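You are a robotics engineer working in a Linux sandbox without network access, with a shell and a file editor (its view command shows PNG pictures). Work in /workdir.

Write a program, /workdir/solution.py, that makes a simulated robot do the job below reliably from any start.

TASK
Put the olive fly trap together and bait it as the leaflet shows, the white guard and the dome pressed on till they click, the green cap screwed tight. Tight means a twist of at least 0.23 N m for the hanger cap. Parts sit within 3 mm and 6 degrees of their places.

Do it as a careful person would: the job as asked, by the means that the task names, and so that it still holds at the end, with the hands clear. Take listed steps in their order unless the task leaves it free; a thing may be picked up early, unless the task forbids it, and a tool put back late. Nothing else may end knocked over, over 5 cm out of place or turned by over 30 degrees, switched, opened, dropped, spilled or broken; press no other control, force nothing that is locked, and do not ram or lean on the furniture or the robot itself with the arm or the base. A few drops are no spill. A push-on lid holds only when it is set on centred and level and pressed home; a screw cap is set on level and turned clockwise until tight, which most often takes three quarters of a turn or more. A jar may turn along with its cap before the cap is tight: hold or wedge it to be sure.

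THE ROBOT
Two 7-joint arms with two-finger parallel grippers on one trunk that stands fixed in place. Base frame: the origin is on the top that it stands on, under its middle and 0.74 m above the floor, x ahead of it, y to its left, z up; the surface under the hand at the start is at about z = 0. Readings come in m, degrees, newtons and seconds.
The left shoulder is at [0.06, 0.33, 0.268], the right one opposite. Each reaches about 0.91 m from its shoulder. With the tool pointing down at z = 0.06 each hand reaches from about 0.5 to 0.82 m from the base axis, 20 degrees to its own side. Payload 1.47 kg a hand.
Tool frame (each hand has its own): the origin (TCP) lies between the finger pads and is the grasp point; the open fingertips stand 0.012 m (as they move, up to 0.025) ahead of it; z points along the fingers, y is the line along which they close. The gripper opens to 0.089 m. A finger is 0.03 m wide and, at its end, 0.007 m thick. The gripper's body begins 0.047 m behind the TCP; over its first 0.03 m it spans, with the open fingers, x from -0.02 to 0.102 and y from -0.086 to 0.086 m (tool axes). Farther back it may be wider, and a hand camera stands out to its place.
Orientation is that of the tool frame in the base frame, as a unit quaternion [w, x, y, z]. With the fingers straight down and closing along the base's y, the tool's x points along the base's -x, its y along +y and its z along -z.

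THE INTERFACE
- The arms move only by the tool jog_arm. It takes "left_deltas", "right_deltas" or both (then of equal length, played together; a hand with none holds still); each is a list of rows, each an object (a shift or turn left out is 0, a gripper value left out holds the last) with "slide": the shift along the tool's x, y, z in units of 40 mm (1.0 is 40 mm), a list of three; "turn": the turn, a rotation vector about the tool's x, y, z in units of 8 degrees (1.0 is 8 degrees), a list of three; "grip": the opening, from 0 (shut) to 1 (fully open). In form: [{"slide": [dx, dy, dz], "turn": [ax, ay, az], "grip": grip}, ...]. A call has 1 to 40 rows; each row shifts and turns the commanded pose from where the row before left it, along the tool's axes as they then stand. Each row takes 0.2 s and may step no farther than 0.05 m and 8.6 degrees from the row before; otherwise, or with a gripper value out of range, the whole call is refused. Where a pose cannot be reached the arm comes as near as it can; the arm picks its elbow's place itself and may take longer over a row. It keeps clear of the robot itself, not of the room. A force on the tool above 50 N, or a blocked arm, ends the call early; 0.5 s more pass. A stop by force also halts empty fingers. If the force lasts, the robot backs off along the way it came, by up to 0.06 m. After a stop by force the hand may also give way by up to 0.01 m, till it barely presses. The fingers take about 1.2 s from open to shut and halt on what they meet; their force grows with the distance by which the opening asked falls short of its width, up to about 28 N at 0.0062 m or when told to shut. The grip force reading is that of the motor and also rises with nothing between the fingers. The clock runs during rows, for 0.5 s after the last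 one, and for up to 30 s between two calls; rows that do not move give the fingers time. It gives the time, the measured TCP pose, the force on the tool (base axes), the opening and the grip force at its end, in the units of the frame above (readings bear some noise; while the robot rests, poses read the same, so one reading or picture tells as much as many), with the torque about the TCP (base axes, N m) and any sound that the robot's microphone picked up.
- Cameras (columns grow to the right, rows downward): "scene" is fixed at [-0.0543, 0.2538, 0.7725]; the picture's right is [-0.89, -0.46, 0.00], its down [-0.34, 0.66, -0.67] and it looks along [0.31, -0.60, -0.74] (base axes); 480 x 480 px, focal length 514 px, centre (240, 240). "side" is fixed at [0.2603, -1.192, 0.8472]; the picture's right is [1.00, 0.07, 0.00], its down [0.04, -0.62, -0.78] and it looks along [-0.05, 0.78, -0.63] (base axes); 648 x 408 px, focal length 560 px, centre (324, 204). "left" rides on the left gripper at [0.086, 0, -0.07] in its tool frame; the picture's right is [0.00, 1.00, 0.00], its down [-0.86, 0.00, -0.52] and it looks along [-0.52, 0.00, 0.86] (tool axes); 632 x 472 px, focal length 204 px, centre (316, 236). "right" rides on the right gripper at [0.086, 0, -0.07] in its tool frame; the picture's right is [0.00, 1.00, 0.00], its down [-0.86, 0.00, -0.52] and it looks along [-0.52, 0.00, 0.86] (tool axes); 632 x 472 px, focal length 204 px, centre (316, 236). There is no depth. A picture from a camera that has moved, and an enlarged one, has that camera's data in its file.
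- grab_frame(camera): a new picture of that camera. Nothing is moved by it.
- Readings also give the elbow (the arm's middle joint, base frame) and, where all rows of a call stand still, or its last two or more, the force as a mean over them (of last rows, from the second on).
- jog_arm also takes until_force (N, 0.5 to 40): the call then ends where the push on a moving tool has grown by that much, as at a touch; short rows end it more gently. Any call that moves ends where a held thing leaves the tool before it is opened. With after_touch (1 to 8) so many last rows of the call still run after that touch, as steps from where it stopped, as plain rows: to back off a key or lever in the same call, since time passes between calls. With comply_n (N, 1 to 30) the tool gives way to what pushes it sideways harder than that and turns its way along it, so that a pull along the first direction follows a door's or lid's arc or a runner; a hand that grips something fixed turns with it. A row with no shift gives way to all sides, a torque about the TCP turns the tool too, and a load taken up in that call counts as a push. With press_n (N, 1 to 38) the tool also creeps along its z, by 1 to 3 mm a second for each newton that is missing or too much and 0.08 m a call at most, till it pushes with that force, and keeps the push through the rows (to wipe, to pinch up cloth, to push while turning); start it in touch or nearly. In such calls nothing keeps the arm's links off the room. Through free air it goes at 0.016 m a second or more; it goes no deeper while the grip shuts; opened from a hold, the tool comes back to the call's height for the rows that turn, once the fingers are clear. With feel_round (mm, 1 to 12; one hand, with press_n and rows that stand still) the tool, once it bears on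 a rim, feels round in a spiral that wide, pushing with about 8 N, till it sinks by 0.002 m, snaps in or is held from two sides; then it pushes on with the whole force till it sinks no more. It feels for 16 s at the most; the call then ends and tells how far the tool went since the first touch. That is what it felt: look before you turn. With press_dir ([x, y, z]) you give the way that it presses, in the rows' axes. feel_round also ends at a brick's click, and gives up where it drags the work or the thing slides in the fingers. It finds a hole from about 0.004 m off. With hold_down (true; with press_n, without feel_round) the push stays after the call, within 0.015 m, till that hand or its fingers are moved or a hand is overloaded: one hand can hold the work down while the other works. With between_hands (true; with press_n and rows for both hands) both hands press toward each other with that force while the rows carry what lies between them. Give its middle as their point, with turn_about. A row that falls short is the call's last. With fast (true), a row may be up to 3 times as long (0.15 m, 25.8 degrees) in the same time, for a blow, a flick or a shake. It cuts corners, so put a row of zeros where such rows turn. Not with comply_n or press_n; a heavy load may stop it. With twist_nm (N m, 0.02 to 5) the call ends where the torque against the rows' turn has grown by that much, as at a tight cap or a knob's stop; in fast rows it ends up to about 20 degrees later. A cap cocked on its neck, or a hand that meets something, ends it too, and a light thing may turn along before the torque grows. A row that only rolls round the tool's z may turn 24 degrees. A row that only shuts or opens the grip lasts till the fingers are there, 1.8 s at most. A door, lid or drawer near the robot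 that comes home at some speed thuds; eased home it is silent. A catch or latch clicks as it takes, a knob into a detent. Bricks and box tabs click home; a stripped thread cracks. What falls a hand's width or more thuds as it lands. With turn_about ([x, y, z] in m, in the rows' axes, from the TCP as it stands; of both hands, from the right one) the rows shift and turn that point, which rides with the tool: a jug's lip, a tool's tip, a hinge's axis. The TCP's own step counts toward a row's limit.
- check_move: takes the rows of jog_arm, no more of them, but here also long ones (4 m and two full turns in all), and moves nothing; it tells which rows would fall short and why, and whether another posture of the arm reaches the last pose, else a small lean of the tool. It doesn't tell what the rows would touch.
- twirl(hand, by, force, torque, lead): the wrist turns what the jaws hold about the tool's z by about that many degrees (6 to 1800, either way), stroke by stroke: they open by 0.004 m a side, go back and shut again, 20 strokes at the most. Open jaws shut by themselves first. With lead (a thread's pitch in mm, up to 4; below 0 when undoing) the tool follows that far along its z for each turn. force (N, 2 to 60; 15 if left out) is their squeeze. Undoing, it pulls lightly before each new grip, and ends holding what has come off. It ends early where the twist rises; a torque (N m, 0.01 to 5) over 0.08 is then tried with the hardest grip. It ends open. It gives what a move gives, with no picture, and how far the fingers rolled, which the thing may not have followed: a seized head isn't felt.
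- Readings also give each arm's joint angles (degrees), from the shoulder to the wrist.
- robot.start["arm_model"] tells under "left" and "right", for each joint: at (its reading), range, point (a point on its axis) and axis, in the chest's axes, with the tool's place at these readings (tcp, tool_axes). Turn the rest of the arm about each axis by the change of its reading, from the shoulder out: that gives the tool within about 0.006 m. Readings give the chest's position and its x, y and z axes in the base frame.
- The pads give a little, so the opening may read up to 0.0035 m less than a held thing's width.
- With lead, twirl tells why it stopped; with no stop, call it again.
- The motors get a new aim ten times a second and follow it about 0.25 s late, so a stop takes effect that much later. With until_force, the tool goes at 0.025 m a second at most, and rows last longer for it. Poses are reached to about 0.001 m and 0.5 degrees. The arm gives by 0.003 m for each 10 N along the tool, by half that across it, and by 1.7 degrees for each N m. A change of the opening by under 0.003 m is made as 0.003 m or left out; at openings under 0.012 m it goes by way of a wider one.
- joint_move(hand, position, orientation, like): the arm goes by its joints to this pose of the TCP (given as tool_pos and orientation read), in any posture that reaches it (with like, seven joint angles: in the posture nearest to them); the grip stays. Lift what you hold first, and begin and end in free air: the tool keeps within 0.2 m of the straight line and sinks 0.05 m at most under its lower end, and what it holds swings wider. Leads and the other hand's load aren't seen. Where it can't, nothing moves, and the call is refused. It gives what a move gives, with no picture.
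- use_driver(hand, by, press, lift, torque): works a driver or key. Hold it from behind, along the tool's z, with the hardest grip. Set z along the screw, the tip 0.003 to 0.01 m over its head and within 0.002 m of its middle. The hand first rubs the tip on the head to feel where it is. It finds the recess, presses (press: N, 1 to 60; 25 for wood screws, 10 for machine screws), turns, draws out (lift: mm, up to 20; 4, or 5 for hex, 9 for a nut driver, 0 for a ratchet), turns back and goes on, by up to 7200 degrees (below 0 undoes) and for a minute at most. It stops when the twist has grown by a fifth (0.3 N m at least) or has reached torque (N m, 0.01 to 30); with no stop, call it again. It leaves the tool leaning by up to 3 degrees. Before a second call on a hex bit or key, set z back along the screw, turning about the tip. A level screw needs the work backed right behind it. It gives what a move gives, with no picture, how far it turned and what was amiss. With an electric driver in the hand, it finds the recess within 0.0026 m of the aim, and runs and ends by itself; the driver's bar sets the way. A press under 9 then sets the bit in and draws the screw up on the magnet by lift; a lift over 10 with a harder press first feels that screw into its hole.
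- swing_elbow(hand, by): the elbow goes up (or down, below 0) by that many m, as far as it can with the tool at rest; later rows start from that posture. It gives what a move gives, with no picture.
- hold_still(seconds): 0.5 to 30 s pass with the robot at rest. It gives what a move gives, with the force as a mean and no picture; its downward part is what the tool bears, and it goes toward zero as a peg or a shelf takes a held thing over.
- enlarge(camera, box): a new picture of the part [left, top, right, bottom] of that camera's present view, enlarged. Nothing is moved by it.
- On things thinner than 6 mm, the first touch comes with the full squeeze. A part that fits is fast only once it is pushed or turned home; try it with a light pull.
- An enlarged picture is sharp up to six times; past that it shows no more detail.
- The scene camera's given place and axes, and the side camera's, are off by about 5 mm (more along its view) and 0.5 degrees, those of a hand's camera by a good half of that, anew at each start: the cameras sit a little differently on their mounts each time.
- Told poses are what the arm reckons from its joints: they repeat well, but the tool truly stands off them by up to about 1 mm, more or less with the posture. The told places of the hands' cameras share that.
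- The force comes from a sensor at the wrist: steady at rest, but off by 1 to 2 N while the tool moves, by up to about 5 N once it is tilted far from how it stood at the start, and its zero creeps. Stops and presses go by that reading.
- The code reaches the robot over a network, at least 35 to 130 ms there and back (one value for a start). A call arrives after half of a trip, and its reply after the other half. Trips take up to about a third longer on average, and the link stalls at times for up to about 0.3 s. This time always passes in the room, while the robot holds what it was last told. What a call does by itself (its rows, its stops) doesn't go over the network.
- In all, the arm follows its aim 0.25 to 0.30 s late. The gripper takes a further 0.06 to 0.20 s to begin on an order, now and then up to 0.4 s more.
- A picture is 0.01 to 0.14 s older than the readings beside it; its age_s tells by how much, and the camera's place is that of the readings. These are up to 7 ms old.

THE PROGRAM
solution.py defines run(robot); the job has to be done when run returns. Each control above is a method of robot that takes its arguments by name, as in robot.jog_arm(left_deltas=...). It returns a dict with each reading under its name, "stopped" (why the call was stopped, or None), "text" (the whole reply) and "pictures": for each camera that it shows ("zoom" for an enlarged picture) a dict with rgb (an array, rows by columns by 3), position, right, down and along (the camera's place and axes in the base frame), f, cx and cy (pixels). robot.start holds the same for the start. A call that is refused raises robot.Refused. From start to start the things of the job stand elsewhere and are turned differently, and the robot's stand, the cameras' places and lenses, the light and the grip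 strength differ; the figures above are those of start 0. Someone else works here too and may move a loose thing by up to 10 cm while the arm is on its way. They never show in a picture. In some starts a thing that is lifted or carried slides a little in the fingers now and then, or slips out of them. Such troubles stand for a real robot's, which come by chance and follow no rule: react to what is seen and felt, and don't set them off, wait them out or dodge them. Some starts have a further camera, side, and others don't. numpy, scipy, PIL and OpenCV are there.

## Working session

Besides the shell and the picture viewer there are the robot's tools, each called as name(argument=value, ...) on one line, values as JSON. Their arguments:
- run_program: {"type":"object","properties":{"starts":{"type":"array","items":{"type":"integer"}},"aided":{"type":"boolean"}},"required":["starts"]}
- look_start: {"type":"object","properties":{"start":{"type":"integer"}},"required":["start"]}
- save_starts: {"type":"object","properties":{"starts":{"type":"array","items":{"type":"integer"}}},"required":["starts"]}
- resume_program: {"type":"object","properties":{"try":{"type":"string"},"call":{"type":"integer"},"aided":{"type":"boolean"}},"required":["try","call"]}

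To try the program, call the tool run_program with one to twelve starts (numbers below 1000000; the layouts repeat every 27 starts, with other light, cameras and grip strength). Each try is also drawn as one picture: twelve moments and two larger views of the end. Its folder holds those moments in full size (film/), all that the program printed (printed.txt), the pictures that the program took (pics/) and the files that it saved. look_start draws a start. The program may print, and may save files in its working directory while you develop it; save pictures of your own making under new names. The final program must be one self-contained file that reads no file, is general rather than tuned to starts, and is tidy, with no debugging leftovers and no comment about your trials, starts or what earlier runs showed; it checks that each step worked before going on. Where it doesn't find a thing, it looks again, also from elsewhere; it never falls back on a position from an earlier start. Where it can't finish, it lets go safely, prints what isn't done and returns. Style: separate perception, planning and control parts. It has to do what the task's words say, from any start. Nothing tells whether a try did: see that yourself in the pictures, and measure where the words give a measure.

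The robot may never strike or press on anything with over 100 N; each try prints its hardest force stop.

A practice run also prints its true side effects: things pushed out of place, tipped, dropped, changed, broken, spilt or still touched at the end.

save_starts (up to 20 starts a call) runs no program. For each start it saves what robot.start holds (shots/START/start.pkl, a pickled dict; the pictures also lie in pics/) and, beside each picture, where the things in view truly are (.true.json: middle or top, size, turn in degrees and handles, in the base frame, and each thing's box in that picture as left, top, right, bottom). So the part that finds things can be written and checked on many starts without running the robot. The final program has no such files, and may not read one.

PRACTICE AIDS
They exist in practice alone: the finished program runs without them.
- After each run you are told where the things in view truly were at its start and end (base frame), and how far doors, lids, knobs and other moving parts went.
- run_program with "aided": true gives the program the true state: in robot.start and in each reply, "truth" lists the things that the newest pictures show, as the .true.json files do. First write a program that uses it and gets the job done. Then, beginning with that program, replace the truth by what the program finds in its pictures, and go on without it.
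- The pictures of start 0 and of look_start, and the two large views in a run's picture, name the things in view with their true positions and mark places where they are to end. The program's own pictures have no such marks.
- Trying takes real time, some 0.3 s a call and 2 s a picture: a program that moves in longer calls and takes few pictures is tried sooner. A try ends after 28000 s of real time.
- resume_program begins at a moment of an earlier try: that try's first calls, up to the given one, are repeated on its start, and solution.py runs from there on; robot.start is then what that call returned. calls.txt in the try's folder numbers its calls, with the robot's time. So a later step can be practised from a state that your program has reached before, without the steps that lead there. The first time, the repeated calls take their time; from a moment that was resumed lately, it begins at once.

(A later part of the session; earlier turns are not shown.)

```bash
cd /workdir && sed -n 1,300p src/c_perception.py
```

```text
# ======================================================================================
# Perception
# ======================================================================================

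Shot = namedtuple("Shot", "hand picture tool robot")  # robot: its body as spheres when the picture was taken
Outline = namedtuple("Outline", "colour points normals")
Sighting = namedtuple("Sighting", "match frame")

# The edges of a wide open finger that its hand's camera sees against the background, in the tool frame.
FINGER_EDGES = np.array([[(15.0, 51.9, 1), (15.0, 51.9, 10)], [(14.5, 50.3, 11.05), (14.5, 46.3, 11.05)],
                         [(11.5, 44.65, 10.95), (-11.5, 44.65, 10.95)], [(-14.5, 44.65, 8), (-14.5, 44.65, -24)]]) / 1000
MOUNT_PLAY = np.array([0.0016, 0.0016, 0.004, 0.003, 0.003, 0.003])
GOOD_MATCH, FAIR_MATCH = 0.55, 0.4
BLEED = {"green": 1.35}  # pixels by which a strong colour shows beyond a part that is far off


def ramp(values, low, high):
    return np.clip((values - low) / (high - low), 0, 1)


def colour_maps(rgb):
    """How much each pixel is like each colour, given a picture in which the bare table reads 1."""
    red, green, blue = cv2.GaussianBlur(rgb, (0, 0), 0.6).transpose(2, 0, 1)
    total, least = red + green + blue + 0.1, np.minimum(np.minimum(red, green), blue)
    reddish, yellowish = (red - green) / total, (green - blue) / total
    maps = {"green": ramp(-reddish, 0.04, 0.14), "red": ramp(reddish - 2 * np.abs(yellowish), 0.08, 0.28),
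            "white": np.log(np.maximum(least, 0.65)) / 0.25}
    maps["yellow"] = ramp(yellowish - 0.4 * np.abs(reddish), 0.09, 0.17) * (1 - maps["green"])
    maps["brown"] = ramp(np.minimum(reddish, 2 * yellowish), 0.035, 0.1) * (1 - maps["yellow"]) * (1 - maps["red"])
    maps["wood"] = maps["brown"] + maps["yellow"]
    maps["dark"], maps["light"] = -np.log(np.clip(total, 0.9, 4.0)) / 0.4, np.log(total)
    return {colour: np.ascontiguousarray(image, np.float32) for colour, image in maps.items()}


def camera_frame(picture):
    return pose(picture["position"], axes_along(picture["along"], np.array(picture["right"])))


def grid(xs, ys, z=0.0):
    return np.stack(np.broadcast_arrays(np.asarray(xs)[:, None], ys, z), axis=-1)


def square(reach, pitch):
    """Level shifts that fill a square."""
    marks = pitch * np.arange(-np.ceil(reach / pitch), np.ceil(reach / pitch) + 1)
    return grid(marks, marks).reshape(-1, 3)


def circle(radius, degrees):
    """Level shifts that go round a circle in steps of so many degrees."""
    return radius * np.array([level_direction(bearing) for bearing in range(0, 360, degrees)])


def twisted(frame, twist, centre):
    """A frame after a shift and a small turn (radians) about a centre."""
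    axes = Rotation.from_rotvec(twist[3:]).as_matrix()
    return pose(centre + twist[:3] - axes @ centre, axes) @ frame


def slopes(points, normals, centre):
    """How fast points move along their normals with each of the six parts of a twist."""
    return np.column_stack([normals, np.cross(points - centre, normals)])


def robust_step(rows, offsets, weights, so_far, scatter):
    """The step that explains the offsets best, outliers aside. Each unknown is expected within about 1 of zero."""
    step, weights = np.zeros(len(so_far)), weights * 12 / max(weights.sum(), 20) / scatter ** 2
    for width in (6, 4, 3, 2, 2):
        trust = weights / (1 + ((offsets - rows @ step) / (width * scatter)) ** 2) ** 2
        step = np.linalg.solve((rows.T * trust) @ rows + np.eye(len(step)), rows.T @ (trust * offsets) - so_far)
    return step


class View:
    """A picture of a hand's camera. Parts are given to it as (shape, frame)."""

    def __init__(self, shot, world, table_colour, mount):
        picture, self.tool, self.world = shot.picture, shot.tool, world
        self.rgb = (picture["rgb"] / table_colour).astype(np.float32)
        self.maps = colour_maps(self.rgb)
        self.size = np.array(self.rgb.shape[1::-1])
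        self.focus, self.centre = picture["f"], np.array([picture["cx"], picture["cy"]]) - 0.5
        self.told = camera_frame(picture)
        self.set_mount(mount)
        self.robot = shot.robot[np.linalg.norm(shot.robot[:, :3] - self.eye, axis=1) > shot.robot[:, 3] + 0.015]

    def set_mount(self, mount):
        """Takes the camera to stand off its told place by a twist in its own frame."""
        self.camera = self.told @ twisted(np.eye(4), mount, np.zeros(3))
        self.eye = self.camera[:3, 3]

    def pixels(self, points):
        local = carry(np.linalg.inv(self.camera), points)
        return self.centre + self.focus * local[..., :2] / np.maximum(local[..., 2:], 1e-3)

    def grain(self, point):
        """The size of a pixel at a point."""
        return np.linalg.norm(point - self.eye) / self.focus

    def sample(self, colour, points):
        """A colour's map at points, given in rows; not a number outside the picture."""
        pixels = np.clip(self.pixels(points), -9, self.size + 9).astype(np.float32)
        if not pixels.size:
            return np.zeros(pixels.shape[:2])
        return cv2.remap(self.maps[colour], pixels, None, cv2.INTER_LINEAR, borderValue=np.nan)

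    def sees(self, points, parts=()):
        """Which points are in the picture, and hidden neither by the robot, nor by the backdrop, nor by these parts."""
        pixels, rays = self.pixels(points), points - self.eye
        seen = ((pixels > 2) & (pixels < self.size - 3)).all(axis=1)
        seen &= self.world.backdrop_gap(self.eye + np.linspace(0.15, 0.85, 8)[:, None, None] * rays, 0.0).min(axis=0) > -0.005
        centres = self.robot[:, :3] - self.eye
        along = unit(rays) @ centres.T
        chords = along ** 2 + self.robot[:, 3] ** 2 - (centres ** 2).sum(axis=1)
        seen &= ~((chords > 0) & (along > 0) & (along - np.sqrt(np.abs(chords)) < np.linalg.norm(rays, axis=1)[:, None])).any(axis=1)
        for shape, frame in parts:
            local = np.linalg.inv(frame)
            seen &= shape.first_hit(carry(local, self.eye), carry(local, points), shape.section) > 0.995
        return seen

    def silhouette(self, shape, frame):
        points, normals = shape.silhouette(carry(np.linalg.inv(frame), self.eye))
        points = points + BLEED.get(shape.colour, 0.0) * max(self.grain(frame[:3, 3]) - 0.0003, 0.0) * normals
        return Outline(shape.colour, carry(frame, points), normals @ frame[:3, :3].T)

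    def outlines(self, parts, others):
        """What shows of the silhouettes of some parts, and which share of the best seen one is not hidden.

        An edge does not show against a part of its own colour, nor against a finger, which mirrors it.
        """
        outlines, share = [], 0.0
        for i, (shape, frame) in enumerate(parts):
            colour, points, normals = self.silhouette(shape, frame)
            seen = self.sees(points, [*parts[:i], *parts[i + 1:], *others])
            beyond = points + 0.03 * unit(points - self.eye)
            shows = seen & self.sees(beyond) & ~self._backed_by(points, [other for other in others if other[0].colour == colour])
            if shows.sum() > max(5, 0.15 * len(shows)):
                outlines.append(Outline(colour, points[shows], normals[shows]))
                share = max(share, seen.mean())
        return outlines, share

    def _backed_by(self, points, parts):
        backed = np.zeros(len(points), bool)
        for shape, frame in parts:
            local = np.linalg.inv(frame)
            backed |= np.isfinite(shape.first_hit(carry(local, self.eye), carry(local, points), shape.section))
        return backed

    def match(self, outlines, depth, shifts=np.zeros((1, 3))):
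        """How well outlines part their colour from its surroundings (1 at best), after each of these shifts."""
        steps = [np.zeros((len(shifts), 0))]
        for colour, points, normals in outlines:
            inside, outside = (self.sample(colour, points + side * normals + shifts[:, None]) for side in (-depth, depth))
            steps.append(np.clip(inside - outside, -1, 1) * ramp(inside, -0.6, 0.2))
        steps = np.hstack(steps)
        return np.nansum(steps, axis=1) / np.maximum(np.isfinite(steps).sum(axis=1), max(0.6 * steps.shape[1], 1))

    def edges(self, outlines, reach):
        """For points of the outlines: they, their normals, how far out from there their colour ends, and how clearly."""
        marks, found = np.linspace(-1.5 * reach, 1.5 * reach, 37), [np.zeros((0, 8))]
        for colour, points, normals in outlines:
            profiles = self.sample(colour, points[:, None] + marks[:, None] * normals[:, None])
            drops = np.nan_to_num(-ndimage.gaussian_filter1d(profiles, 1.8, order=1, mode="nearest")) * 4.5
            peaks = 6 + np.argmax((np.minimum(drops, 0.8 + 0.2 * drops) * (1 - 0.5 * (marks / reach) ** 2))[:, 6:-6], axis=1)
            near = peaks[:, None] + np.arange(-3, 4)
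            around = np.take_along_axis(drops, near, axis=1)
            strengths = around.max(axis=1)
            around = np.maximum(around - 0.5 * strengths[:, None], 1e-6)
            offsets = (around * marks[near]).sum(axis=1) / around.sum(axis=1)
            found.append(np.column_stack([points, normals, offsets, ramp(strengths, 0.1, 0.6)]))
        found = np.vstack(found)
        return found[:, :3], found[:, 3:6], found[:, 6], found[:, 7]

    def score(self, figure, frame, others):
        """How well a figure fits the picture in this frame. It counts for less when much of it is hidden."""
        outlines, share = self.outlines(placed(figure, frame), others)
        return float(self.match(outlines, max(0.0013, 1.5 * self.grain(frame[:3, 3])))[0] * ramp(share, 0.1, 0.5))

    def fit(self, figure, frame, others, freedom, centre, reach):
        """Moves a figure onto the edges in the picture. `freedom` lists the twists about `centre` that it may take."""
        so_far = np.zeros(len(freedom))
        for share in (1, 0.6, 0.35, 0.35):
            span = max(share * reach, 3 * self.grain(centre), 0.0015)
            outlines, _ = self.outlines(placed(figure, twisted(frame, so_far @ freedom, centre)), others)
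            points, normals, offsets, weights = self.edges(outlines, span)
            so_far += robust_step(slopes(points, normals, centre) @ freedom.T, offsets, weights, so_far, span / 5)
        frame = twisted(frame, so_far @ freedom, centre)
        return Sighting(self.score(figure, frame, others), frame)

    def finger_outline(self):
        points, normals = [], []
        for side in (-1, 1):
            for first, last in carry(self.tool, FINGER_EDGES * [1, side, 1]):
                points.append(np.linspace(first, last, max(8, int(np.linalg.norm(last - first) / 0.001))))
                across = unit(np.cross(last - first, points[-1] - self.eye))
                normals.append(across * np.sign(across @ (first / 2 + last / 2 - carry(self.tool, [0, side * 0.047, -0.005])))[:, None])
        return Outline("dark", np.vstack(points), np.vstack(normals))


def placed(figure, frame):
    return [(shape, frame @ seat) for shape, seat in figure]


def oddness(frame):
    """By how much a part has to fit better to be taken as lying, or as lying nose down, rather than as standing."""
    return 0.03 * (frame[2, 2] < 0.7) + 0.04 * (frame[2, 2] < -0.3)


def table_colour(shots, world):
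    """The colour that the table has for a camera: that of most of what lies right before the robot."""
    spots, colours = grid(np.arange(0.12, 0.4, 0.005), np.arange(-0.3, 0.3, 0.005)).reshape(-1, 3), []
    for shot in shots:
        view = View(shot, world, 1.0, np.zeros(6))
        columns, rows = view.pixels(spots[view.sees(spots)]).round().astype(int).T
        colours.append(view.rgb[rows, columns])
    return np.median(np.vstack(colours), axis=0)


def camera_mount(views):
    """How a camera stands off its told place, from where it sees the open fingers of its own hand."""
    so_far = np.zeros(6)
    for span in (0.009, 0.007, 0.005, 0.003, 0.002, 0.002):
        found = []
        for view in views:
            points, normals, offsets, weights = view.edges([view.finger_outline()], span)
            rows = -(slopes(points, normals, view.eye).reshape(-1, 2, 3) @ view.camera[:3, :3]).reshape(-1, 6)
            found.append(np.column_stack([rows * MOUNT_PLAY, offsets, weights]))
        found = np.vstack(found)
        so_far += robust_step(found[:, :6], found[:, 6], found[:, 7], so_far, span / 10)
        for view in views:
            view.set_mount(so_far * MOUNT_PLAY)
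    return so_far * MOUNT_PLAY


class Fronts:
    """Where, going away from the robot over the table, a colour begins."""

    AHEAD = np.arange(0.3, 0.66, 0.005)

    def __init__(self, views, colour):
        spots = grid(self.AHEAD, World.ACROSS)
        total = weight = np.zeros(spots.shape[:2])
        for view in views:
            beyond, before = (np.maximum(view.sample(colour, spots + [side, 0, 0]), 0) for side in (0.012, -0.012))
            step = np.clip(beyond - before, -1, 1)
            seen = view.sees(spots.reshape(-1, 3)).reshape(step.shape) & np.isfinite(step)
            nearness = seen / np.linalg.norm(spots - view.eye, axis=-1) ** 4
            total, weight = total + nearness * (np.nan_to_num(step) - 0.3), weight + nearness
        self.steps = total / (weight + 1.0)

    def find(self, width, y_range):
        """The clearest straight front of this width with its middle in a range: its x over World.ACROSS, infinite beside it."""
        across, best = World.ACROSS, (-np.inf,)
        for slant in np.arange(-0.24, 0.25, 0.02):
            for middle in across[(across >= y_range[0]) & (across <= y_range[1])]:
                on = np.flatnonzero(np.abs(across - middle) <= width / 2 + 0.001)
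                rows = np.arange(len(self.AHEAD))[:, None] + np.round(slant * (across[on] - middle) / 0.005).astype(int)
                sums = ndimage.gaussian_filter1d(self.steps[np.clip(rows, 0, len(self.AHEAD) - 1), on].sum(axis=1), 1.5)
                best = max(best, (sums.max(), self.AHEAD[sums.argmax()], middle, slant))
        _, x, middle, slant = best
        return np.where(np.abs(across - middle) <= width / 2 + 0.001, x + slant * (across - middle), np.inf)


class Eyes:
    """Keeps the world up to date from the pictures of the hands' cameras."""

    SPOTS = grid(np.arange(-0.06, 0.62, 0.005), np.arange(-0.6, 0.6, 0.005))

    def __init__(self, robot, control, arms, world):
        self.robot, self.control, self.arms, self.world = robot, control, arms, world
        self.lenses = {hand: robot.start["pictures"][hand] for hand in HANDS}
        self.cameras = {hand: np.linalg.inv(control.tool(hand)) @ camera_frame(self.lenses[hand]) for hand in HANDS}
        self.table_colours, self.mounts = {}, {}

    # ---- pictures ----

    def _robot_spheres(self):
        spheres = [self.world.stand]
        for hand, arm in self.arms.items():
            opening = self.control.opening(hand)
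            pads = [(x, side * (opening / 2 + 0.004), fingertip_reach(opening) - z, 0.0045)
                    for side in (-1, 1) for x in np.linspace(-0.012, 0.012, 6) for z in np.arange(0.003, 0.045, 0.005)]
            gripper = np.vstack([gripper_spheres(opening), pads])
            spheres += [np.column_stack([carry(self.control.tool(hand), gripper[:, :3]), gripper[:, 3]]),
                        np.column_stack([arm.link_centres(self.control.joints(hand))[0], arm.radii])]
        return np.vstack(spheres)

    def shoot(self, hand, point=None, radius=None):
        """Takes a picture: a wide one, or one that is enlarged to show this much round a point."""
        tool = self.control.tool(hand)
        if point is None:
            picture = self.robot.grab_frame(camera=hand)["pictures"][hand]
        else:
            lens = self.lenses[hand]
            size, local = np.array(lens["rgb"].shape[1::-1]), carry(np.linalg.inv(tool @ self.cameras[hand]), point)
            depth = max(local[2], 0.03)
            half = size / size[1] * np.clip(lens["f"] * radius * np.linalg.norm(local) / depth ** 2, size[1] / 12, size[1] / 2)
            middle = np.clip([lens["cx"], lens["cy"]] + lens["f"] * local[:2] / depth, half, size - half)
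```

```bash
cd /workdir && sed -n 301,540p src/c_perception.py
```

```text
            picture = self.robot.enlarge(camera=hand, box=np.r_[middle - half, middle + half].round().astype(int).tolist())["pictures"]["zoom"]
        return Shot(hand, picture, tool, self._robot_spheres())

    def _view(self, hand, point=None, radius=None):
        return View(self.shoot(hand, point, radius), self.world, self.table_colours[hand], self.mounts[hand])

    def _close_view(self, hand, thing):
        if thing is self.world.base:
            return self._view(hand, thing.frame[:3, 3] + self.world.trap_top() / 2 * UP, 0.095)
        return self._view(hand, thing.middle, thing.shape.extent + 0.025)

    # ---- finding a thing in a picture ----

    def _others(self, view, thing, load=None):
        """The parts that may hide a thing."""
        skip = self.world.trap() if thing is self.world.base else [thing]
        return [(other.shape, other.frame) for other in self.world.known(skip)] + ([(load.thing.shape, view.tool @ load.hold)] if load else [])

    def _settle(self, view, thing, frame, load, reach):
        """Fits a thing to the picture by shifting it level, and by turning it if it lies."""
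        lies = frame[2, 2] < 0.7
        freedom = np.diag([reach, reach, 0, 0, 0, 20 * reach])[[0, 1, 5] if lies else [0, 1]]
        return view.fit(self.world.figure(thing), frame, self._others(view, thing, load), freedom, carry(frame, thing.shape.middle), reach)

    def _follow(self, view, thing, load=None):
        """The best sighting of a thing about where it is thought to be."""
        outlines, _ = view.outlines(placed(self.world.figure(thing), thing.frame), self._others(view, thing, load))
        shifts = square(0.012, 0.002)
        matches = view.match(outlines, max(0.002, 1.5 * view.grain(thing.middle)), shifts) - 10 * np.linalg.norm(shifts, axis=1)
        return self._settle(view, thing, shifted(thing.frame, shifts[matches.argmax()]), load, 0.003)

    def _tiles(self, view, thing, shape, lift, side):
        """The middles of the tiles of the table on which a thing's colour shows and on which it could stand."""
        spots = self.SPOTS + [0, self.world.midline, lift + min(shape.height / 2, shape.radius)]
        spots = spots[view.sample(shape.colour, spots) > 0.45]
        spots = spots[(self.world.backdrop_gap(spots, 0.0) > 0) & (view.eye[2] - spots[:, 2] > 0.2 * np.linalg.norm(spots - view.eye, axis=1))]
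        spots = spots[np.unique(np.round(spots / 0.01), axis=0, return_index=True)[1]]
        spots = spots[view.sees(spots, self._others(view, thing))]
        return np.unique(np.round(spots / side), axis=0) * [side, side, 0]

    def _search(self, view, thing, load=None):
        """Sightings of a thing anywhere in a picture, standing or lying; the best first."""
        world, figure = self.world, self.world.figure(thing)
        shape, seat = max(figure, key=lambda part: part[0].radius)
        pitch = np.clip(0.2 * shape.radius, 0.003, 0.006)
        shifts = square(7 * pitch, pitch)

        def best_on(tile, axis):
            frame = world.resting(thing, tile, axis)
            matches = view.match([view.silhouette(shape, frame @ seat)], max(pitch, 1.5 * view.grain(tile)), shifts)
            return matches.max(), tile + shifts[matches.argmax()], axis

        def best(guesses, count):
            return sorted(guesses, key=lambda guess: -guess[0])[:count]

        tiles = self._tiles(view, thing, shape, seat[2, 3], 14 * pitch)
        guesses = best([best_on(tile, UP) for tile in tiles], 6)
        places, guesses = [place for _, place, _ in guesses], guesses[:3]
        for tilt in thing.shape.lying_tilts:
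            axes = [tilted(bearing, tilt) for bearing in range(0, 180 if thing.shape.reversible else 360, 15)]
            guesses += best([guess for axis in axes for guess in best([best_on(place, axis) for place in places], 1)], 3)
        sightings = [Sighting(0.0, None)]
        for match, place, axis in guesses:
            if match > 0.25:
                match, frame = self._settle(view, thing, world.resting(thing, place, axis), load, 2 * pitch)
                if world.has_room_for(thing, frame):
                    sightings.append(Sighting(match - oddness(frame), frame))
        return sorted(sightings, key=lambda sighting: -sighting.match)

    # ---- which way round things are ----

    @staticmethod
    def _loop_evidence(view, frame):
        """What speaks for the cap lying this way round: its loop shows past the one end, or its dark hollow at the other."""
        eye, tips = carry(np.linalg.inv(frame), view.eye), square(0.002, 0.002) + [0, 0, CAP.top - 0.004]
        loop = np.isinf(CAP.first_hit(eye, tips, CAP.section * 1.1)) * view.sample("green", carry(frame, tips)[None])
        rim, middle = (view.sample("light", carry(frame, [circle(radius, 30)])) for radius in (0.0235, 0.009))
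        hollow = ramp(np.nan_to_num(rim - middle).mean(), 0.05, 0.3) * ramp(-unit(eye)[2], 0.25, 0.5)
        return (np.nan_to_num(loop).max() + 0.5 * hollow) * view.sees(carry(frame, [CAP.middle]))[0]

    def _seat_yaw(self, view, frame, others):
        """The yaw of the base, from its two ring seats, which show as light circles, and the tablets in them."""
        yaws = np.arange(0.0, 360.0, 1.0)
        seats = frame[:3, 3] + circle(RING_SEAT, 1)[:, None]
        inner, crest, outer = (seats + circle(radius, 12) + RING_HEIGHT * UP for radius in (0.0108, 0.0132, 0.0156))
        ridges = view.sample("light", crest) - (view.sample("light", inner) + view.sample("light", outer)) / 2
        seen = view.sees(crest.reshape(-1, 3), [(BASE, frame), *others]).reshape(ridges.shape)
        rings = (np.clip(np.nan_to_num(ridges), -0.2, 0.2) * seen).mean(axis=1)
        rings = ndimage.gaussian_filter1d(rings + np.roll(rings, 180), 1.0, mode="wrap")
        tablets = np.nan_to_num(view.sample("brown", seats + circle(0.005, 12) + (BOWL_FLOOR + TABLET.height) * UP)).mean(axis=1)
        before = heading(frame[:3, 0])
        rough = rings + 0.005 * np.cos(np.radians(yaws - before)) + (0.05 * tablets if self.world.tablets[0].seat is not None else 0)
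        near = rough.argmax() + np.arange(-6, 7)
        peak = np.maximum(rings[near % 360] - 0.7 * rings[near % 360].max(), 1e-9)
        return peak @ near / peak.sum() if rings[near % 360].max() > 0.02 else before

    def _oriented(self, views, thing, frame, load):
        """Settles what a silhouette leaves open: which end of a lying cap is which, and how the base is turned."""
        if thing.shape is CAP and abs(frame[2, 2]) < 0.3:
            flipped = twisted(frame, np.array([0, 0, 0, 0, 0, np.pi]), carry(frame, CAP.middle))
            known = 0.0 if thing.frame is None else 0.6 * frame[:3, 2] @ thing.frame[:3, 2]
            return flipped if sum(self._loop_evidence(view, flipped) - self._loop_evidence(view, frame) for view in views) > known else frame
        if thing is self.world.base and self.world.tablets[1].seat is None:
            return pose(frame[:3, 3], turn(UP, self._seat_yaw(views[0], frame, self._others(views[0], thing, load))))
        return frame

    def _note(self, views, thing, frame, load=None):
        """Takes a sighting into the world; the clearest view comes first. True if the thing is not where it was thought to be."""
        was = thing.frame
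        if thing is self.world.base and was is not None:
            frame = pose(frame[:3, 3], was[:3, :3])
        self.world.place(thing, self._oriented(views, thing, frame, load))
        if was is None:
            return True
        turned = angle_between(*(f[:3, 0 if thing is self.world.base else 2] for f in (was, thing.frame)))
        turned = min(turned, 180 - turned) if thing.shape.reversible else turned
        return turned > 15 or np.linalg.norm(carry(was, thing.shape.middle) - thing.middle) > 0.012

    # ---- what the job asks ----

    def take_stock(self, shots):
        """Learns the cameras from the first look round, and finds the leaflet, the boxes and the parts."""
        world, views = self.world, []
        for hand in HANDS:
            own = [shot for shot in shots if shot.hand == hand]
            self.table_colours[hand] = table_colour(own, world)
            views += [View(shot, world, self.table_colours[hand], np.zeros(6)) for shot in own]
            self.mounts[hand] = camera_mount(views[-len(own):])
        world.leaflet_front = Fronts(views, "white").find(World.LEAFLET_WIDTH, (-0.45, 0.45))
        wood = Fronts(views, "wood")
        world.box_front = np.minimum(*(wood.find(World.BOX_WIDTH, world.midline + np.array(beside)) for beside in ((-0.56, -0.38), (0.38, 0.56))))
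        for thing in world.things:
            frames = [frame for view in views for match, frame in self._search(view, thing) if match > GOOD_MATCH]
            if frames:
                frame = max(frames, key=lambda frame: self._agreement(views, thing, frame))
                ranked = [views[i] for i in np.argsort(-self._clearness(views, thing, frame))]
                self._note(ranked, thing, self._settle(ranked[0], thing, frame, None, 0.004).frame)

    def _agreement(self, views, thing, frame):
        """How well a thing in this frame fits all views."""
        scores = [view.score(self.world.figure(thing), frame, self._others(view, thing)) for view in views]
        return np.average(scores, weights=self._clearness(views, thing, frame)) - oddness(frame)

    def _clearness(self, views, thing, frame):
        """How well each view would show a thing in this frame."""
        middle = carry(frame, thing.shape.middle)
        shares = np.array([view.outlines([(thing.shape, frame)], self._others(view, thing))[1] for view in views])
        return (ramp(shares, 0.5, 1.0) + 1e-6) * [unit(view.eye - middle)[2] / view.grain(middle) for view in views]

    def _shown(self, view, thing, load):
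        """The share of a thing's silhouette that a picture should show."""
        return view.outlines(placed(self.world.figure(thing), thing.frame), self._others(view, thing, load))[1]

    def _is_gone(self, view, thing, load):
        """Whether a picture shows clearly that a thing is not where it was. If it is there, its place is brought up to date."""
        sight = view.eye - thing.middle
        if self._shown(view, thing, load) < 0.7 or np.linalg.norm(sight) > 0.5 or unit(sight)[2] < 0.45:
            return False
        match, frame = self._follow(view, thing, load)
        if match > 0.75 and np.linalg.norm(sight) < 0.35 and apart(frame, thing.frame) > 0.002:
            self.world.place(thing, frame)
        return match < FAIR_MATCH

    def glance(self, hand, load=None):
        """Checks all loose things in a wide picture, and looks in it for those that are missing. True if any has moved."""
        view, world = self._view(hand), self.world
        loose = [thing for thing in world.loose() if not (load and thing is load.thing)]
        gone = [thing for thing in loose if thing.frame is not None and self._is_gone(view, thing, load)]
        for thing in gone:
            world.lose(thing, thing.middle)
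        for thing in loose:
            if thing.frame is None:
                match, frame = self._search(view, thing, load)[0]
                if match > FAIR_MATCH:
                    self._note([view], thing, frame, load)
                    self.watch(hand, thing, load)
                    gone += [thing] * (thing.frame is not None)
        return bool(gone)

    def watch(self, hand, thing, load=None):
        """Takes a close look at a thing, or at the trap. True if it is not where it was."""
        view = self._close_view(hand, thing)
        match, frame = self._follow(view, thing, load)
        if match < 0.85:
            other = self._search(view, thing, load)[0]
            if other.match > max(match + 0.12, GOOD_MATCH):
                match, frame = other
        if match > FAIR_MATCH:
            return self._note([view], thing, frame, load)
        if self._shown(view, thing, load) > 0.6:
            self.world.lose(thing, thing.middle)
        return thing.frame is None

    def refine(self, hand, thing):
        """Takes a last look at a thing between the open fingers, for a small correction. A flat view tells too little."""
        if unit(carry(self.control.tool(hand), HAND_CAMERA) - thing.middle)[2] > 0.35:
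            match, frame = self._follow(self._close_view(hand, thing), thing)
            if match > GOOD_MATCH and apart(frame, thing.frame) < 0.006:
                self.world.place(thing, frame)

    def hold(self, hand, load):
        """How a held thing sits between the fingers: it may have slid, or swung about the line on which they close."""
        tool, figure = self.control.tool(hand), self.world.figure(load.thing)
        frame = tool @ load.hold
        view = self._view(hand, carry(frame, load.thing.shape.middle), load.thing.shape.extent + 0.02)
        others = self._others(view, load.thing)
        pivot = carry(tool, [0, 0, fingertip_reach(load.width) - 0.006])
        ways = np.zeros((3, 6))
        ways[:2, :3], ways[2, 3:] = tool[:3, [0, 2]].T, tool[:3, 1]
        best = view.fit(figure, frame, others, ways * [[0.0006], [0.002], [0.004]], pivot, 0.004)
        if best.match < 0.75:
            shifts = grid(np.arange(-0.012, 0.013, 0.002), np.arange(-0.008, 0.023, 0.002))[..., :2].reshape(-1, 2) @ ways[:2, :3]
            guesses = []
            for swing in [0.0] if load.thing.shape in (TABLET, GUARD, CAP) else np.radians(np.arange(-70, 71, 7)):
                swung = twisted(frame, swing * ways[2], pivot)
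                outlines, share = view.outlines(placed(figure, swung), others)
                matches = view.match(outlines, 0.002, shifts) * ramp(share, 0.1, 0.5) - 8 * np.linalg.norm(shifts * [2, 2, 1], axis=1)
                guesses.append((matches.max() - 0.2 * np.tanh(5 * abs(swing)), swing, shifted(swung, shifts[matches.argmax()])))
            _, swing, guess = max(guesses, key=lambda guess: guess[0])
            other = view.fit(figure, guess, others, ways * [[0.002], [0.002], [0.06 if swing else 0.004]], pivot, 0.004)
            if other.match > best.match + (0.3 if swing else 0.15):
                best = other
        change = np.abs(carry(best.frame, load.thing.shape.skin) - carry(frame, load.thing.shape.skin)).max()
        return np.linalg.inv(tool) @ best.frame if best.match > FAIR_MATCH and change > 0.0015 else load.hold

    def sits(self, hand, thing, play):
        """Whether a part that was put on the trap shows in its seat, to within some play."""
        base = self.world.base
        view = self._close_view(hand, base)
        match, frame = self._follow(view, base)
        if match > FAIR_MATCH:
            self._note([view], base, frame)
        match, frame = self._follow(view, thing)
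        return match > (0.3 if thing.shape is TABLET else FAIR_MATCH) and apart(frame, thing.frame) < play
```

```bash
cd /workdir && sed -n 1,250p src/d_planning.py
```

```text
# ======================================================================================
# Planning
# ======================================================================================

Grasp = namedtuple("Grasp", "cost hand tool way_out width opening")  # way_out: the direction in which the hand backs off
Load = namedtuple("Load", "thing hold width")  # hold: the thing's frame in the tool frame

YAWS = np.arange(0.0, 360.0, 15.0)
WRIST_SPHERES = np.array([(0, 0, -0.19, 0.05), (0, 0, -0.25, 0.06)])
ROLL_LIMIT = 122.0
LEAN_RANGE = (-58.0, 40.0)
APPROACH = 0.07
SELF_MARGIN = 0.02
TRAVEL_HEIGHT = 0.20
TABLET_OFFSET = 0.0045
PAD_CLEARANCE = 0.0016


def penalty(room, least, plenty):
    """0 with plenty of room, rising to 1 at the least that will do, and infinite below that."""
    return np.where(room < least, np.inf, np.clip((plenty - room) / (plenty - least), 0, 1) ** 2)


def likeness(grasp, other):
    """1 for a grasp that repeats another, less if only the hand and its lean are the same."""
    if grasp.hand != other.hand or abs(attitude(grasp.tool)[1] - attitude(other.tool)[1]) > 5:
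        return 0.0
    return 1.0 if np.abs(grasp.tool - other.tool).max() < 0.3 and apart(grasp.tool, other.tool) < 0.015 else 0.3


def raised(frames, height):
    frames = np.array(frames)
    frames[..., 2, 3] += height
    return frames


def at_height(frame, z):
    return raised(frame, z - frame[2, 3])


def upright_lean(hold):
    """The lean of the tool at which a held thing stands upright."""
    return float(np.degrees(np.arctan2(-hold[0, 2], -hold[2, 2])))


def tilt_at(hold, lean):
    """How far a held thing is from upright when the tool has this lean."""
    return angle_between(tool_axes(0, lean) @ hold[:3, 2], UP)


def stands_up(shape, hold, lean):
    return tilt_at(hold, lean) < shape.rights_from + 1.5


def release_leans(shape, hold, taken_at):
    """Groups of leans at which to let go of a thing: best so that it stands, else so that it lies on its side, else as it was taken.

    The mildest lean of a group comes last.
    """
    upright = upright_lean(hold)
    leans = np.clip(upright - np.sign(upright) * np.arange(0, min(abs(upright), shape.rights_from) + 1, 15), *LEAN_RANGE)
    standing = [lean for lean in dict.fromkeys(leans) if stands_up(shape, hold, lean)]
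    on_side = [lean for lean in sorted(range(-50, 41, 5), key=abs) for tilt in shape.lying_tilts[:1] if abs(tilt_at(hold, lean) - tilt) < 8]
    return [leans for leans in (standing, on_side[:1], [taken_at]) if leans]


def tool_for(hold, origin, yaw, lean):
    """The tool pose that puts the origin of a held thing at `origin`."""
    axes = tool_axes(yaw, lean)
    return pose(origin - axes @ hold[:3, 3], axes)


def hold_of(thing, tool):
    """A thing's frame in the tool frame once the jaws have centred it."""
    seen = np.linalg.inv(tool) @ thing.frame
    axis = unit(seen[:3, 2] * ([0, 1, 0] if abs(seen[1, 2]) > 0.7 else [1, 0, 1]))
    if thing.shape.reversible and axis[2] > 0:
        axis = -axis
    return pose(carry(seen, thing.shape.middle) * [1, 0, 1] - thing.shape.height / 2 * axis, axes_along(axis, seen[:3, 0]))


def follow_thing(tool, was, thing):
    """A tool pose at a thing, moved along with the thing from the frame where it was."""
    before = carry(was, thing.shape.middle)
    spin = wrap(heading(thing.frame[:3, 2]) - heading(was[:3, 2]), 180) if 45 < thing.tilt < 135 else 0.0
    return pose(thing.middle + turn(UP, spin) @ (tool[:3, 3] - before), turn(UP, spin) @ tool[:3, :3])


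class Planner:
    """Chooses hands, grasps and ways that are in reach and keep clear of everything."""

    def __init__(self, arms, world):
        self.arms, self.world = arms, world
        self._robot = {}
        for hand, other in zip(HANDS, HANDS[::-1]):
            rest = self.lookouts(other)[0]
            gripper = gripper_spheres(FULL_OPENING)
            gripper = gripper[gripper[:, 3] > 0.012]
            shunned = np.vstack([column_spheres(arms), np.column_stack([carry(rest, gripper[:, :3]), gripper[:, 3]]),
                                 np.column_stack([arms[other].link_centres(self.posture(other, rest))[0], arms[other].radii])])
            self._robot[hand] = np.vstack([mast_spheres(), shunned + [0, 0, 0, SELF_MARGIN]])

    def around(self, hand, bearing, radius, z, lean=0.0):
        """A tool pose at a bearing from the shoulder (positive: away from the other arm), its camera outward."""
        shoulder = self.arms[hand].shoulder
        bearing *= np.sign(shoulder[1])
        return pose([*(shoulder + radius * level_direction(bearing))[:2], z], tool_axes(bearing + 180, lean))

    def drawn_in(self, hand, tool):
        """A high pose at an easy distance from the shoulder, about on the way to this one."""
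        shoulder = self.arms[hand].shoulder
        return self.around(hand, np.clip(heading(tool[:3, 3] - shoulder) * np.sign(shoulder[1]), -45, 70), 0.33, 0.35)

    def lookouts(self, hand):
        """Poses from which a hand's camera overlooks its half of the table. The first is its place of rest."""
        return [self.around(hand, 70, 0.35, 0.35), self.around(hand, 5, 0.28, 0.35), self.around(hand, -50, 0.36, 0.35)]

    def further_lookouts(self, hand):
        """Poses for looking into the corners that the usual ones leave out."""
        return [self.around(hand, bearing, radius, 0.3, lean)
                for bearing, radius, lean in ((-75, 0.3, 10), (-25, 0.42, -15), (35, 0.42, -15), (95, 0.3, 10))]

    def posture(self, hand, tool):
        return self.arms[hand].upright_postures(tool[None])[0][0]

    # ---- how good a pose is ----

    @staticmethod
    def body(opening, load=None):
        """The hand, and what it holds, as spheres in the tool frame."""
        spheres = [gripper_spheres(opening), WRIST_SPHERES]
        if load:
            skin = carry(load.hold, load.thing.shape.skin)
            spheres.append(np.column_stack([skin, np.zeros(len(skin))]))
        return np.vstack(spheres)

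    @staticmethod
    def _placed(tools, spheres):
        return np.einsum("nab,kb->nka", tools[:, :3, :3], spheres[:, :3]) + tools[:, None, :3, 3]

    def room(self, tools, spheres, skip=()):
        """The least distance of the spheres from the things on the table."""
        return (self.world.gap(self._placed(tools, spheres), skip, 0.08) - 1.1 * spheres[:, 3]).min(-1)

    def headroom(self, tools, spheres):
        """The least distance of the spheres from the table."""
        return (self._placed(tools, spheres)[..., 2] - spheres[:, 3]).min(-1)

    def _self_gap(self, hand, postures, opening):
        """The least distance of the hand and the forearm from the rest of the robot."""
        arm = self.arms[hand]
        links, gripper = arm.link_centres(postures), gripper_spheres(opening)
        gripper = gripper[(gripper[:, 3] > 0.01) | (np.abs(gripper[:, 0]) > 0.01) & (gripper[:, 2] > gripper[:, 2].max() - 0.001)]
        outer = np.concatenate([links[:, -6:], self._placed(arm.tool_poses(postures), gripper)], axis=1)
        radii = np.concatenate([arm.radii[-6:], gripper[:, 3]])
        own = (np.linalg.norm(outer[:, :, None] - links[:, None, :6], axis=-1) - radii[:, None] - arm.radii[:6]).min(axis=(1, 2))
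        return np.minimum(own, sphere_gap(outer, radii, self._robot[hand]))

    def strain(self, hand, tools, opening=0.05, roll_limit=ROLL_LIMIT):
        """How awkward each pose is for the arm; infinite where it cannot take it."""
        arm = self.arms[hand]
        postures, reached = arm.upright_postures(tools)
        elbow, wrist, roll = postures[:, 3], postures[:, 5], np.abs(postures[:, 6])
        cost = (penalty(arm.slack(postures)[:, :6].min(axis=1), 2, 20) + penalty(elbow, 28, 60)
                + 2 * penalty(wrist, 12, 45) + 3 * penalty(170 - roll, 0, 105)
                + 3 * penalty(self._self_gap(hand, postures, opening), 0.002, 0.045))
        return np.where(reached & (roll < roll_limit), cost, np.inf)

    def _approach_cost(self, hand, tools, opening, skip, ways_out=UP, roll_limit=ROLL_LIMIT):
        """How good it is to come up to each pose in a straight line, with a free view. Where the hand has no room, the arm is not asked."""
        spheres = self.body(opening)
        stages = np.array([tools] * 3)
        stages[..., :3, 3] += np.multiply.outer([0, APPROACH / 2, APPROACH], np.broadcast_to(ways_out, (len(tools), 3)))
        room = np.min([self.room(stage, spheres, skip) for stage in stages], axis=0)
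        cost = 3 * penalty(room, 0.002, 0.025) + penalty(self.headroom(tools, spheres[spheres[:, 3] > 0.01]), 0.003, 0.012)
        cost += ramp(-self.world.backdrop_gap(self._placed(tools, HAND_CAMERA[None])[:, 0] * [1, 1, 0]), -0.02, 0.02)
        for stage in stages[[0, 2]]:
            fit = np.isfinite(cost)
            if fit.any():
                cost[fit] += self.strain(hand, stage[fit], opening, roll_limit) / 2
        return cost

    # ---- grasps ----

    def _grasps(self, thing, tools, width, extra, roll_limit=ROLL_LIMIT):
        """Those of the tool poses that will do as grasps, the best first. `extra` holds further costs for each hand."""
        grasps, tools = [], np.array(tools)
        skip = self.world.trap() if thing is self.world.base else [thing]
        leaning = tools[:, 2, 2] > -0.99
        for spare, slanted, awkward in ((0.018, False, 0.0), (0.018, True, 0.1), (0.008, False, 0.7), (0.008, True, 0.8)):
            opening, ways_out = width + spare, -tools[:, :3, 2] if slanted else np.tile(UP, (len(tools), 1))
            bulk = self.body(opening)[self.body(opening)[:, 3] > 0.01]
            free = (self.headroom(tools, self.body(width)) > 0.0002) & (self.room(tools, bulk) > 0.002) & (leaning | (not slanted))
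            for hand in HANDS:
                fit = free & np.isfinite(extra[hand])
                if fit.any():
                    cost = self._approach_cost(hand, tools[fit], opening, skip, ways_out[fit], roll_limit) + extra[hand][fit] + awkward
                    grasps += [Grasp(c, hand, tool, way_out, width, opening)
                               for c, tool, way_out in zip(cost, tools[fit], ways_out[fit]) if np.isfinite(c)]
        return sorted(grasps, key=lambda grasp: grasp.cost)

    @staticmethod
    def _seating_loads(thing):
        """The ways of holding a thing from above in which it can be put on its seat."""
        shape = thing.shape
        width = 2 * shape.grip_radius
        return [Load(thing, pose([offset, 0, shape.grip_height + fingertip_reach(width)], tool_axes(0)), width)
                for offset in ((TABLET_OFFSET, -TABLET_OFFSET) if shape is TABLET else (0.0,))]

    def _seating_cost(self, hand, load, seat):
        return min((cost for cost, _ in self.placings(hand, load, seat)), default=np.inf)

    def seating_costs(self, thing, seat):
        """For each hand, how hard it is to put a thing on its seat where the trap now stands."""
        return {hand: min(self._seating_cost(hand, load, seat) for load in self._seating_loads(thing)) for hand in HANDS}

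    def seating_grasps(self, thing, seat):
        """Grasps from above with which the same hand can put an upright thing on its seat."""
        if thing.tilt > 20:
            return []
        loads = self._seating_loads(thing)
        tools = [tool_for(load.hold, thing.frame[:3, 3], yaw, 0) for load in loads for yaw in YAWS]
        extra = {hand: np.repeat([self._seating_cost(hand, load, seat) for load in loads], len(YAWS)) for hand in HANDS}
        return self._grasps(thing, tools, loads[0].width, extra)

    def bowl_grasps(self, tablet):
        """Grasps for a tablet that has fallen into the base, where the fingers only just fit between the funnel and the wall."""
        centre, width = self.world.base.frame[:3, 3], 2 * TABLET.grip_radius
        bearing = heading(tablet.middle - centre)
        tips = BOWL_FLOOR + TABLET.grip_height if tablet.tilt < 20 else RING_HEIGHT + 0.002
        place = centre + (RING_SEAT - TABLET_OFFSET) * level_direction(bearing) + (tips + fingertip_reach(width)) * UP
        tools = np.array([pose(place, tool_axes(bearing + flip)) for flip in (0, 180)])
        return [Grasp(cost, hand, tool, UP, width, width + 0.007) for hand in HANDS
                for cost, tool in zip(self._approach_cost(hand, tools, width, [tablet] + self.world.trap(), roll_limit=160), tools)
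                if np.isfinite(cost)]

    def staging_grasps(self, thing):
        """Grasps with which a thing can be put elsewhere on the table; those with which it can be stood up on the spot cost least."""
        shape, lift = self.world.handle(thing)
        axis, lies = thing.frame[:3, 2], thing.tilt > 20
        if lies:
            attitudes = [(heading(axis) + flip, lean) for flip in (0, 180) for lean in (-58, -52, -45, -38, -30, -20, -10, 0, 10, 20, 28, 34, 40)]
        elif thing is self.world.base:
            attitudes = [(yaw, lean) for yaw in YAWS for lean in (-10, 0, 10)]
        else:
            attitudes = [(yaw, lean) for yaw in YAWS for lean in (-50, -35, -20, 0, 20, 30, 40)]
        width, floor = 2 * shape.waist_radius, lift + (shape.grip_height if shape in (DOME, BASE) else PAD_CLEARANCE)
        tools, releases, costs = [], [], []
```

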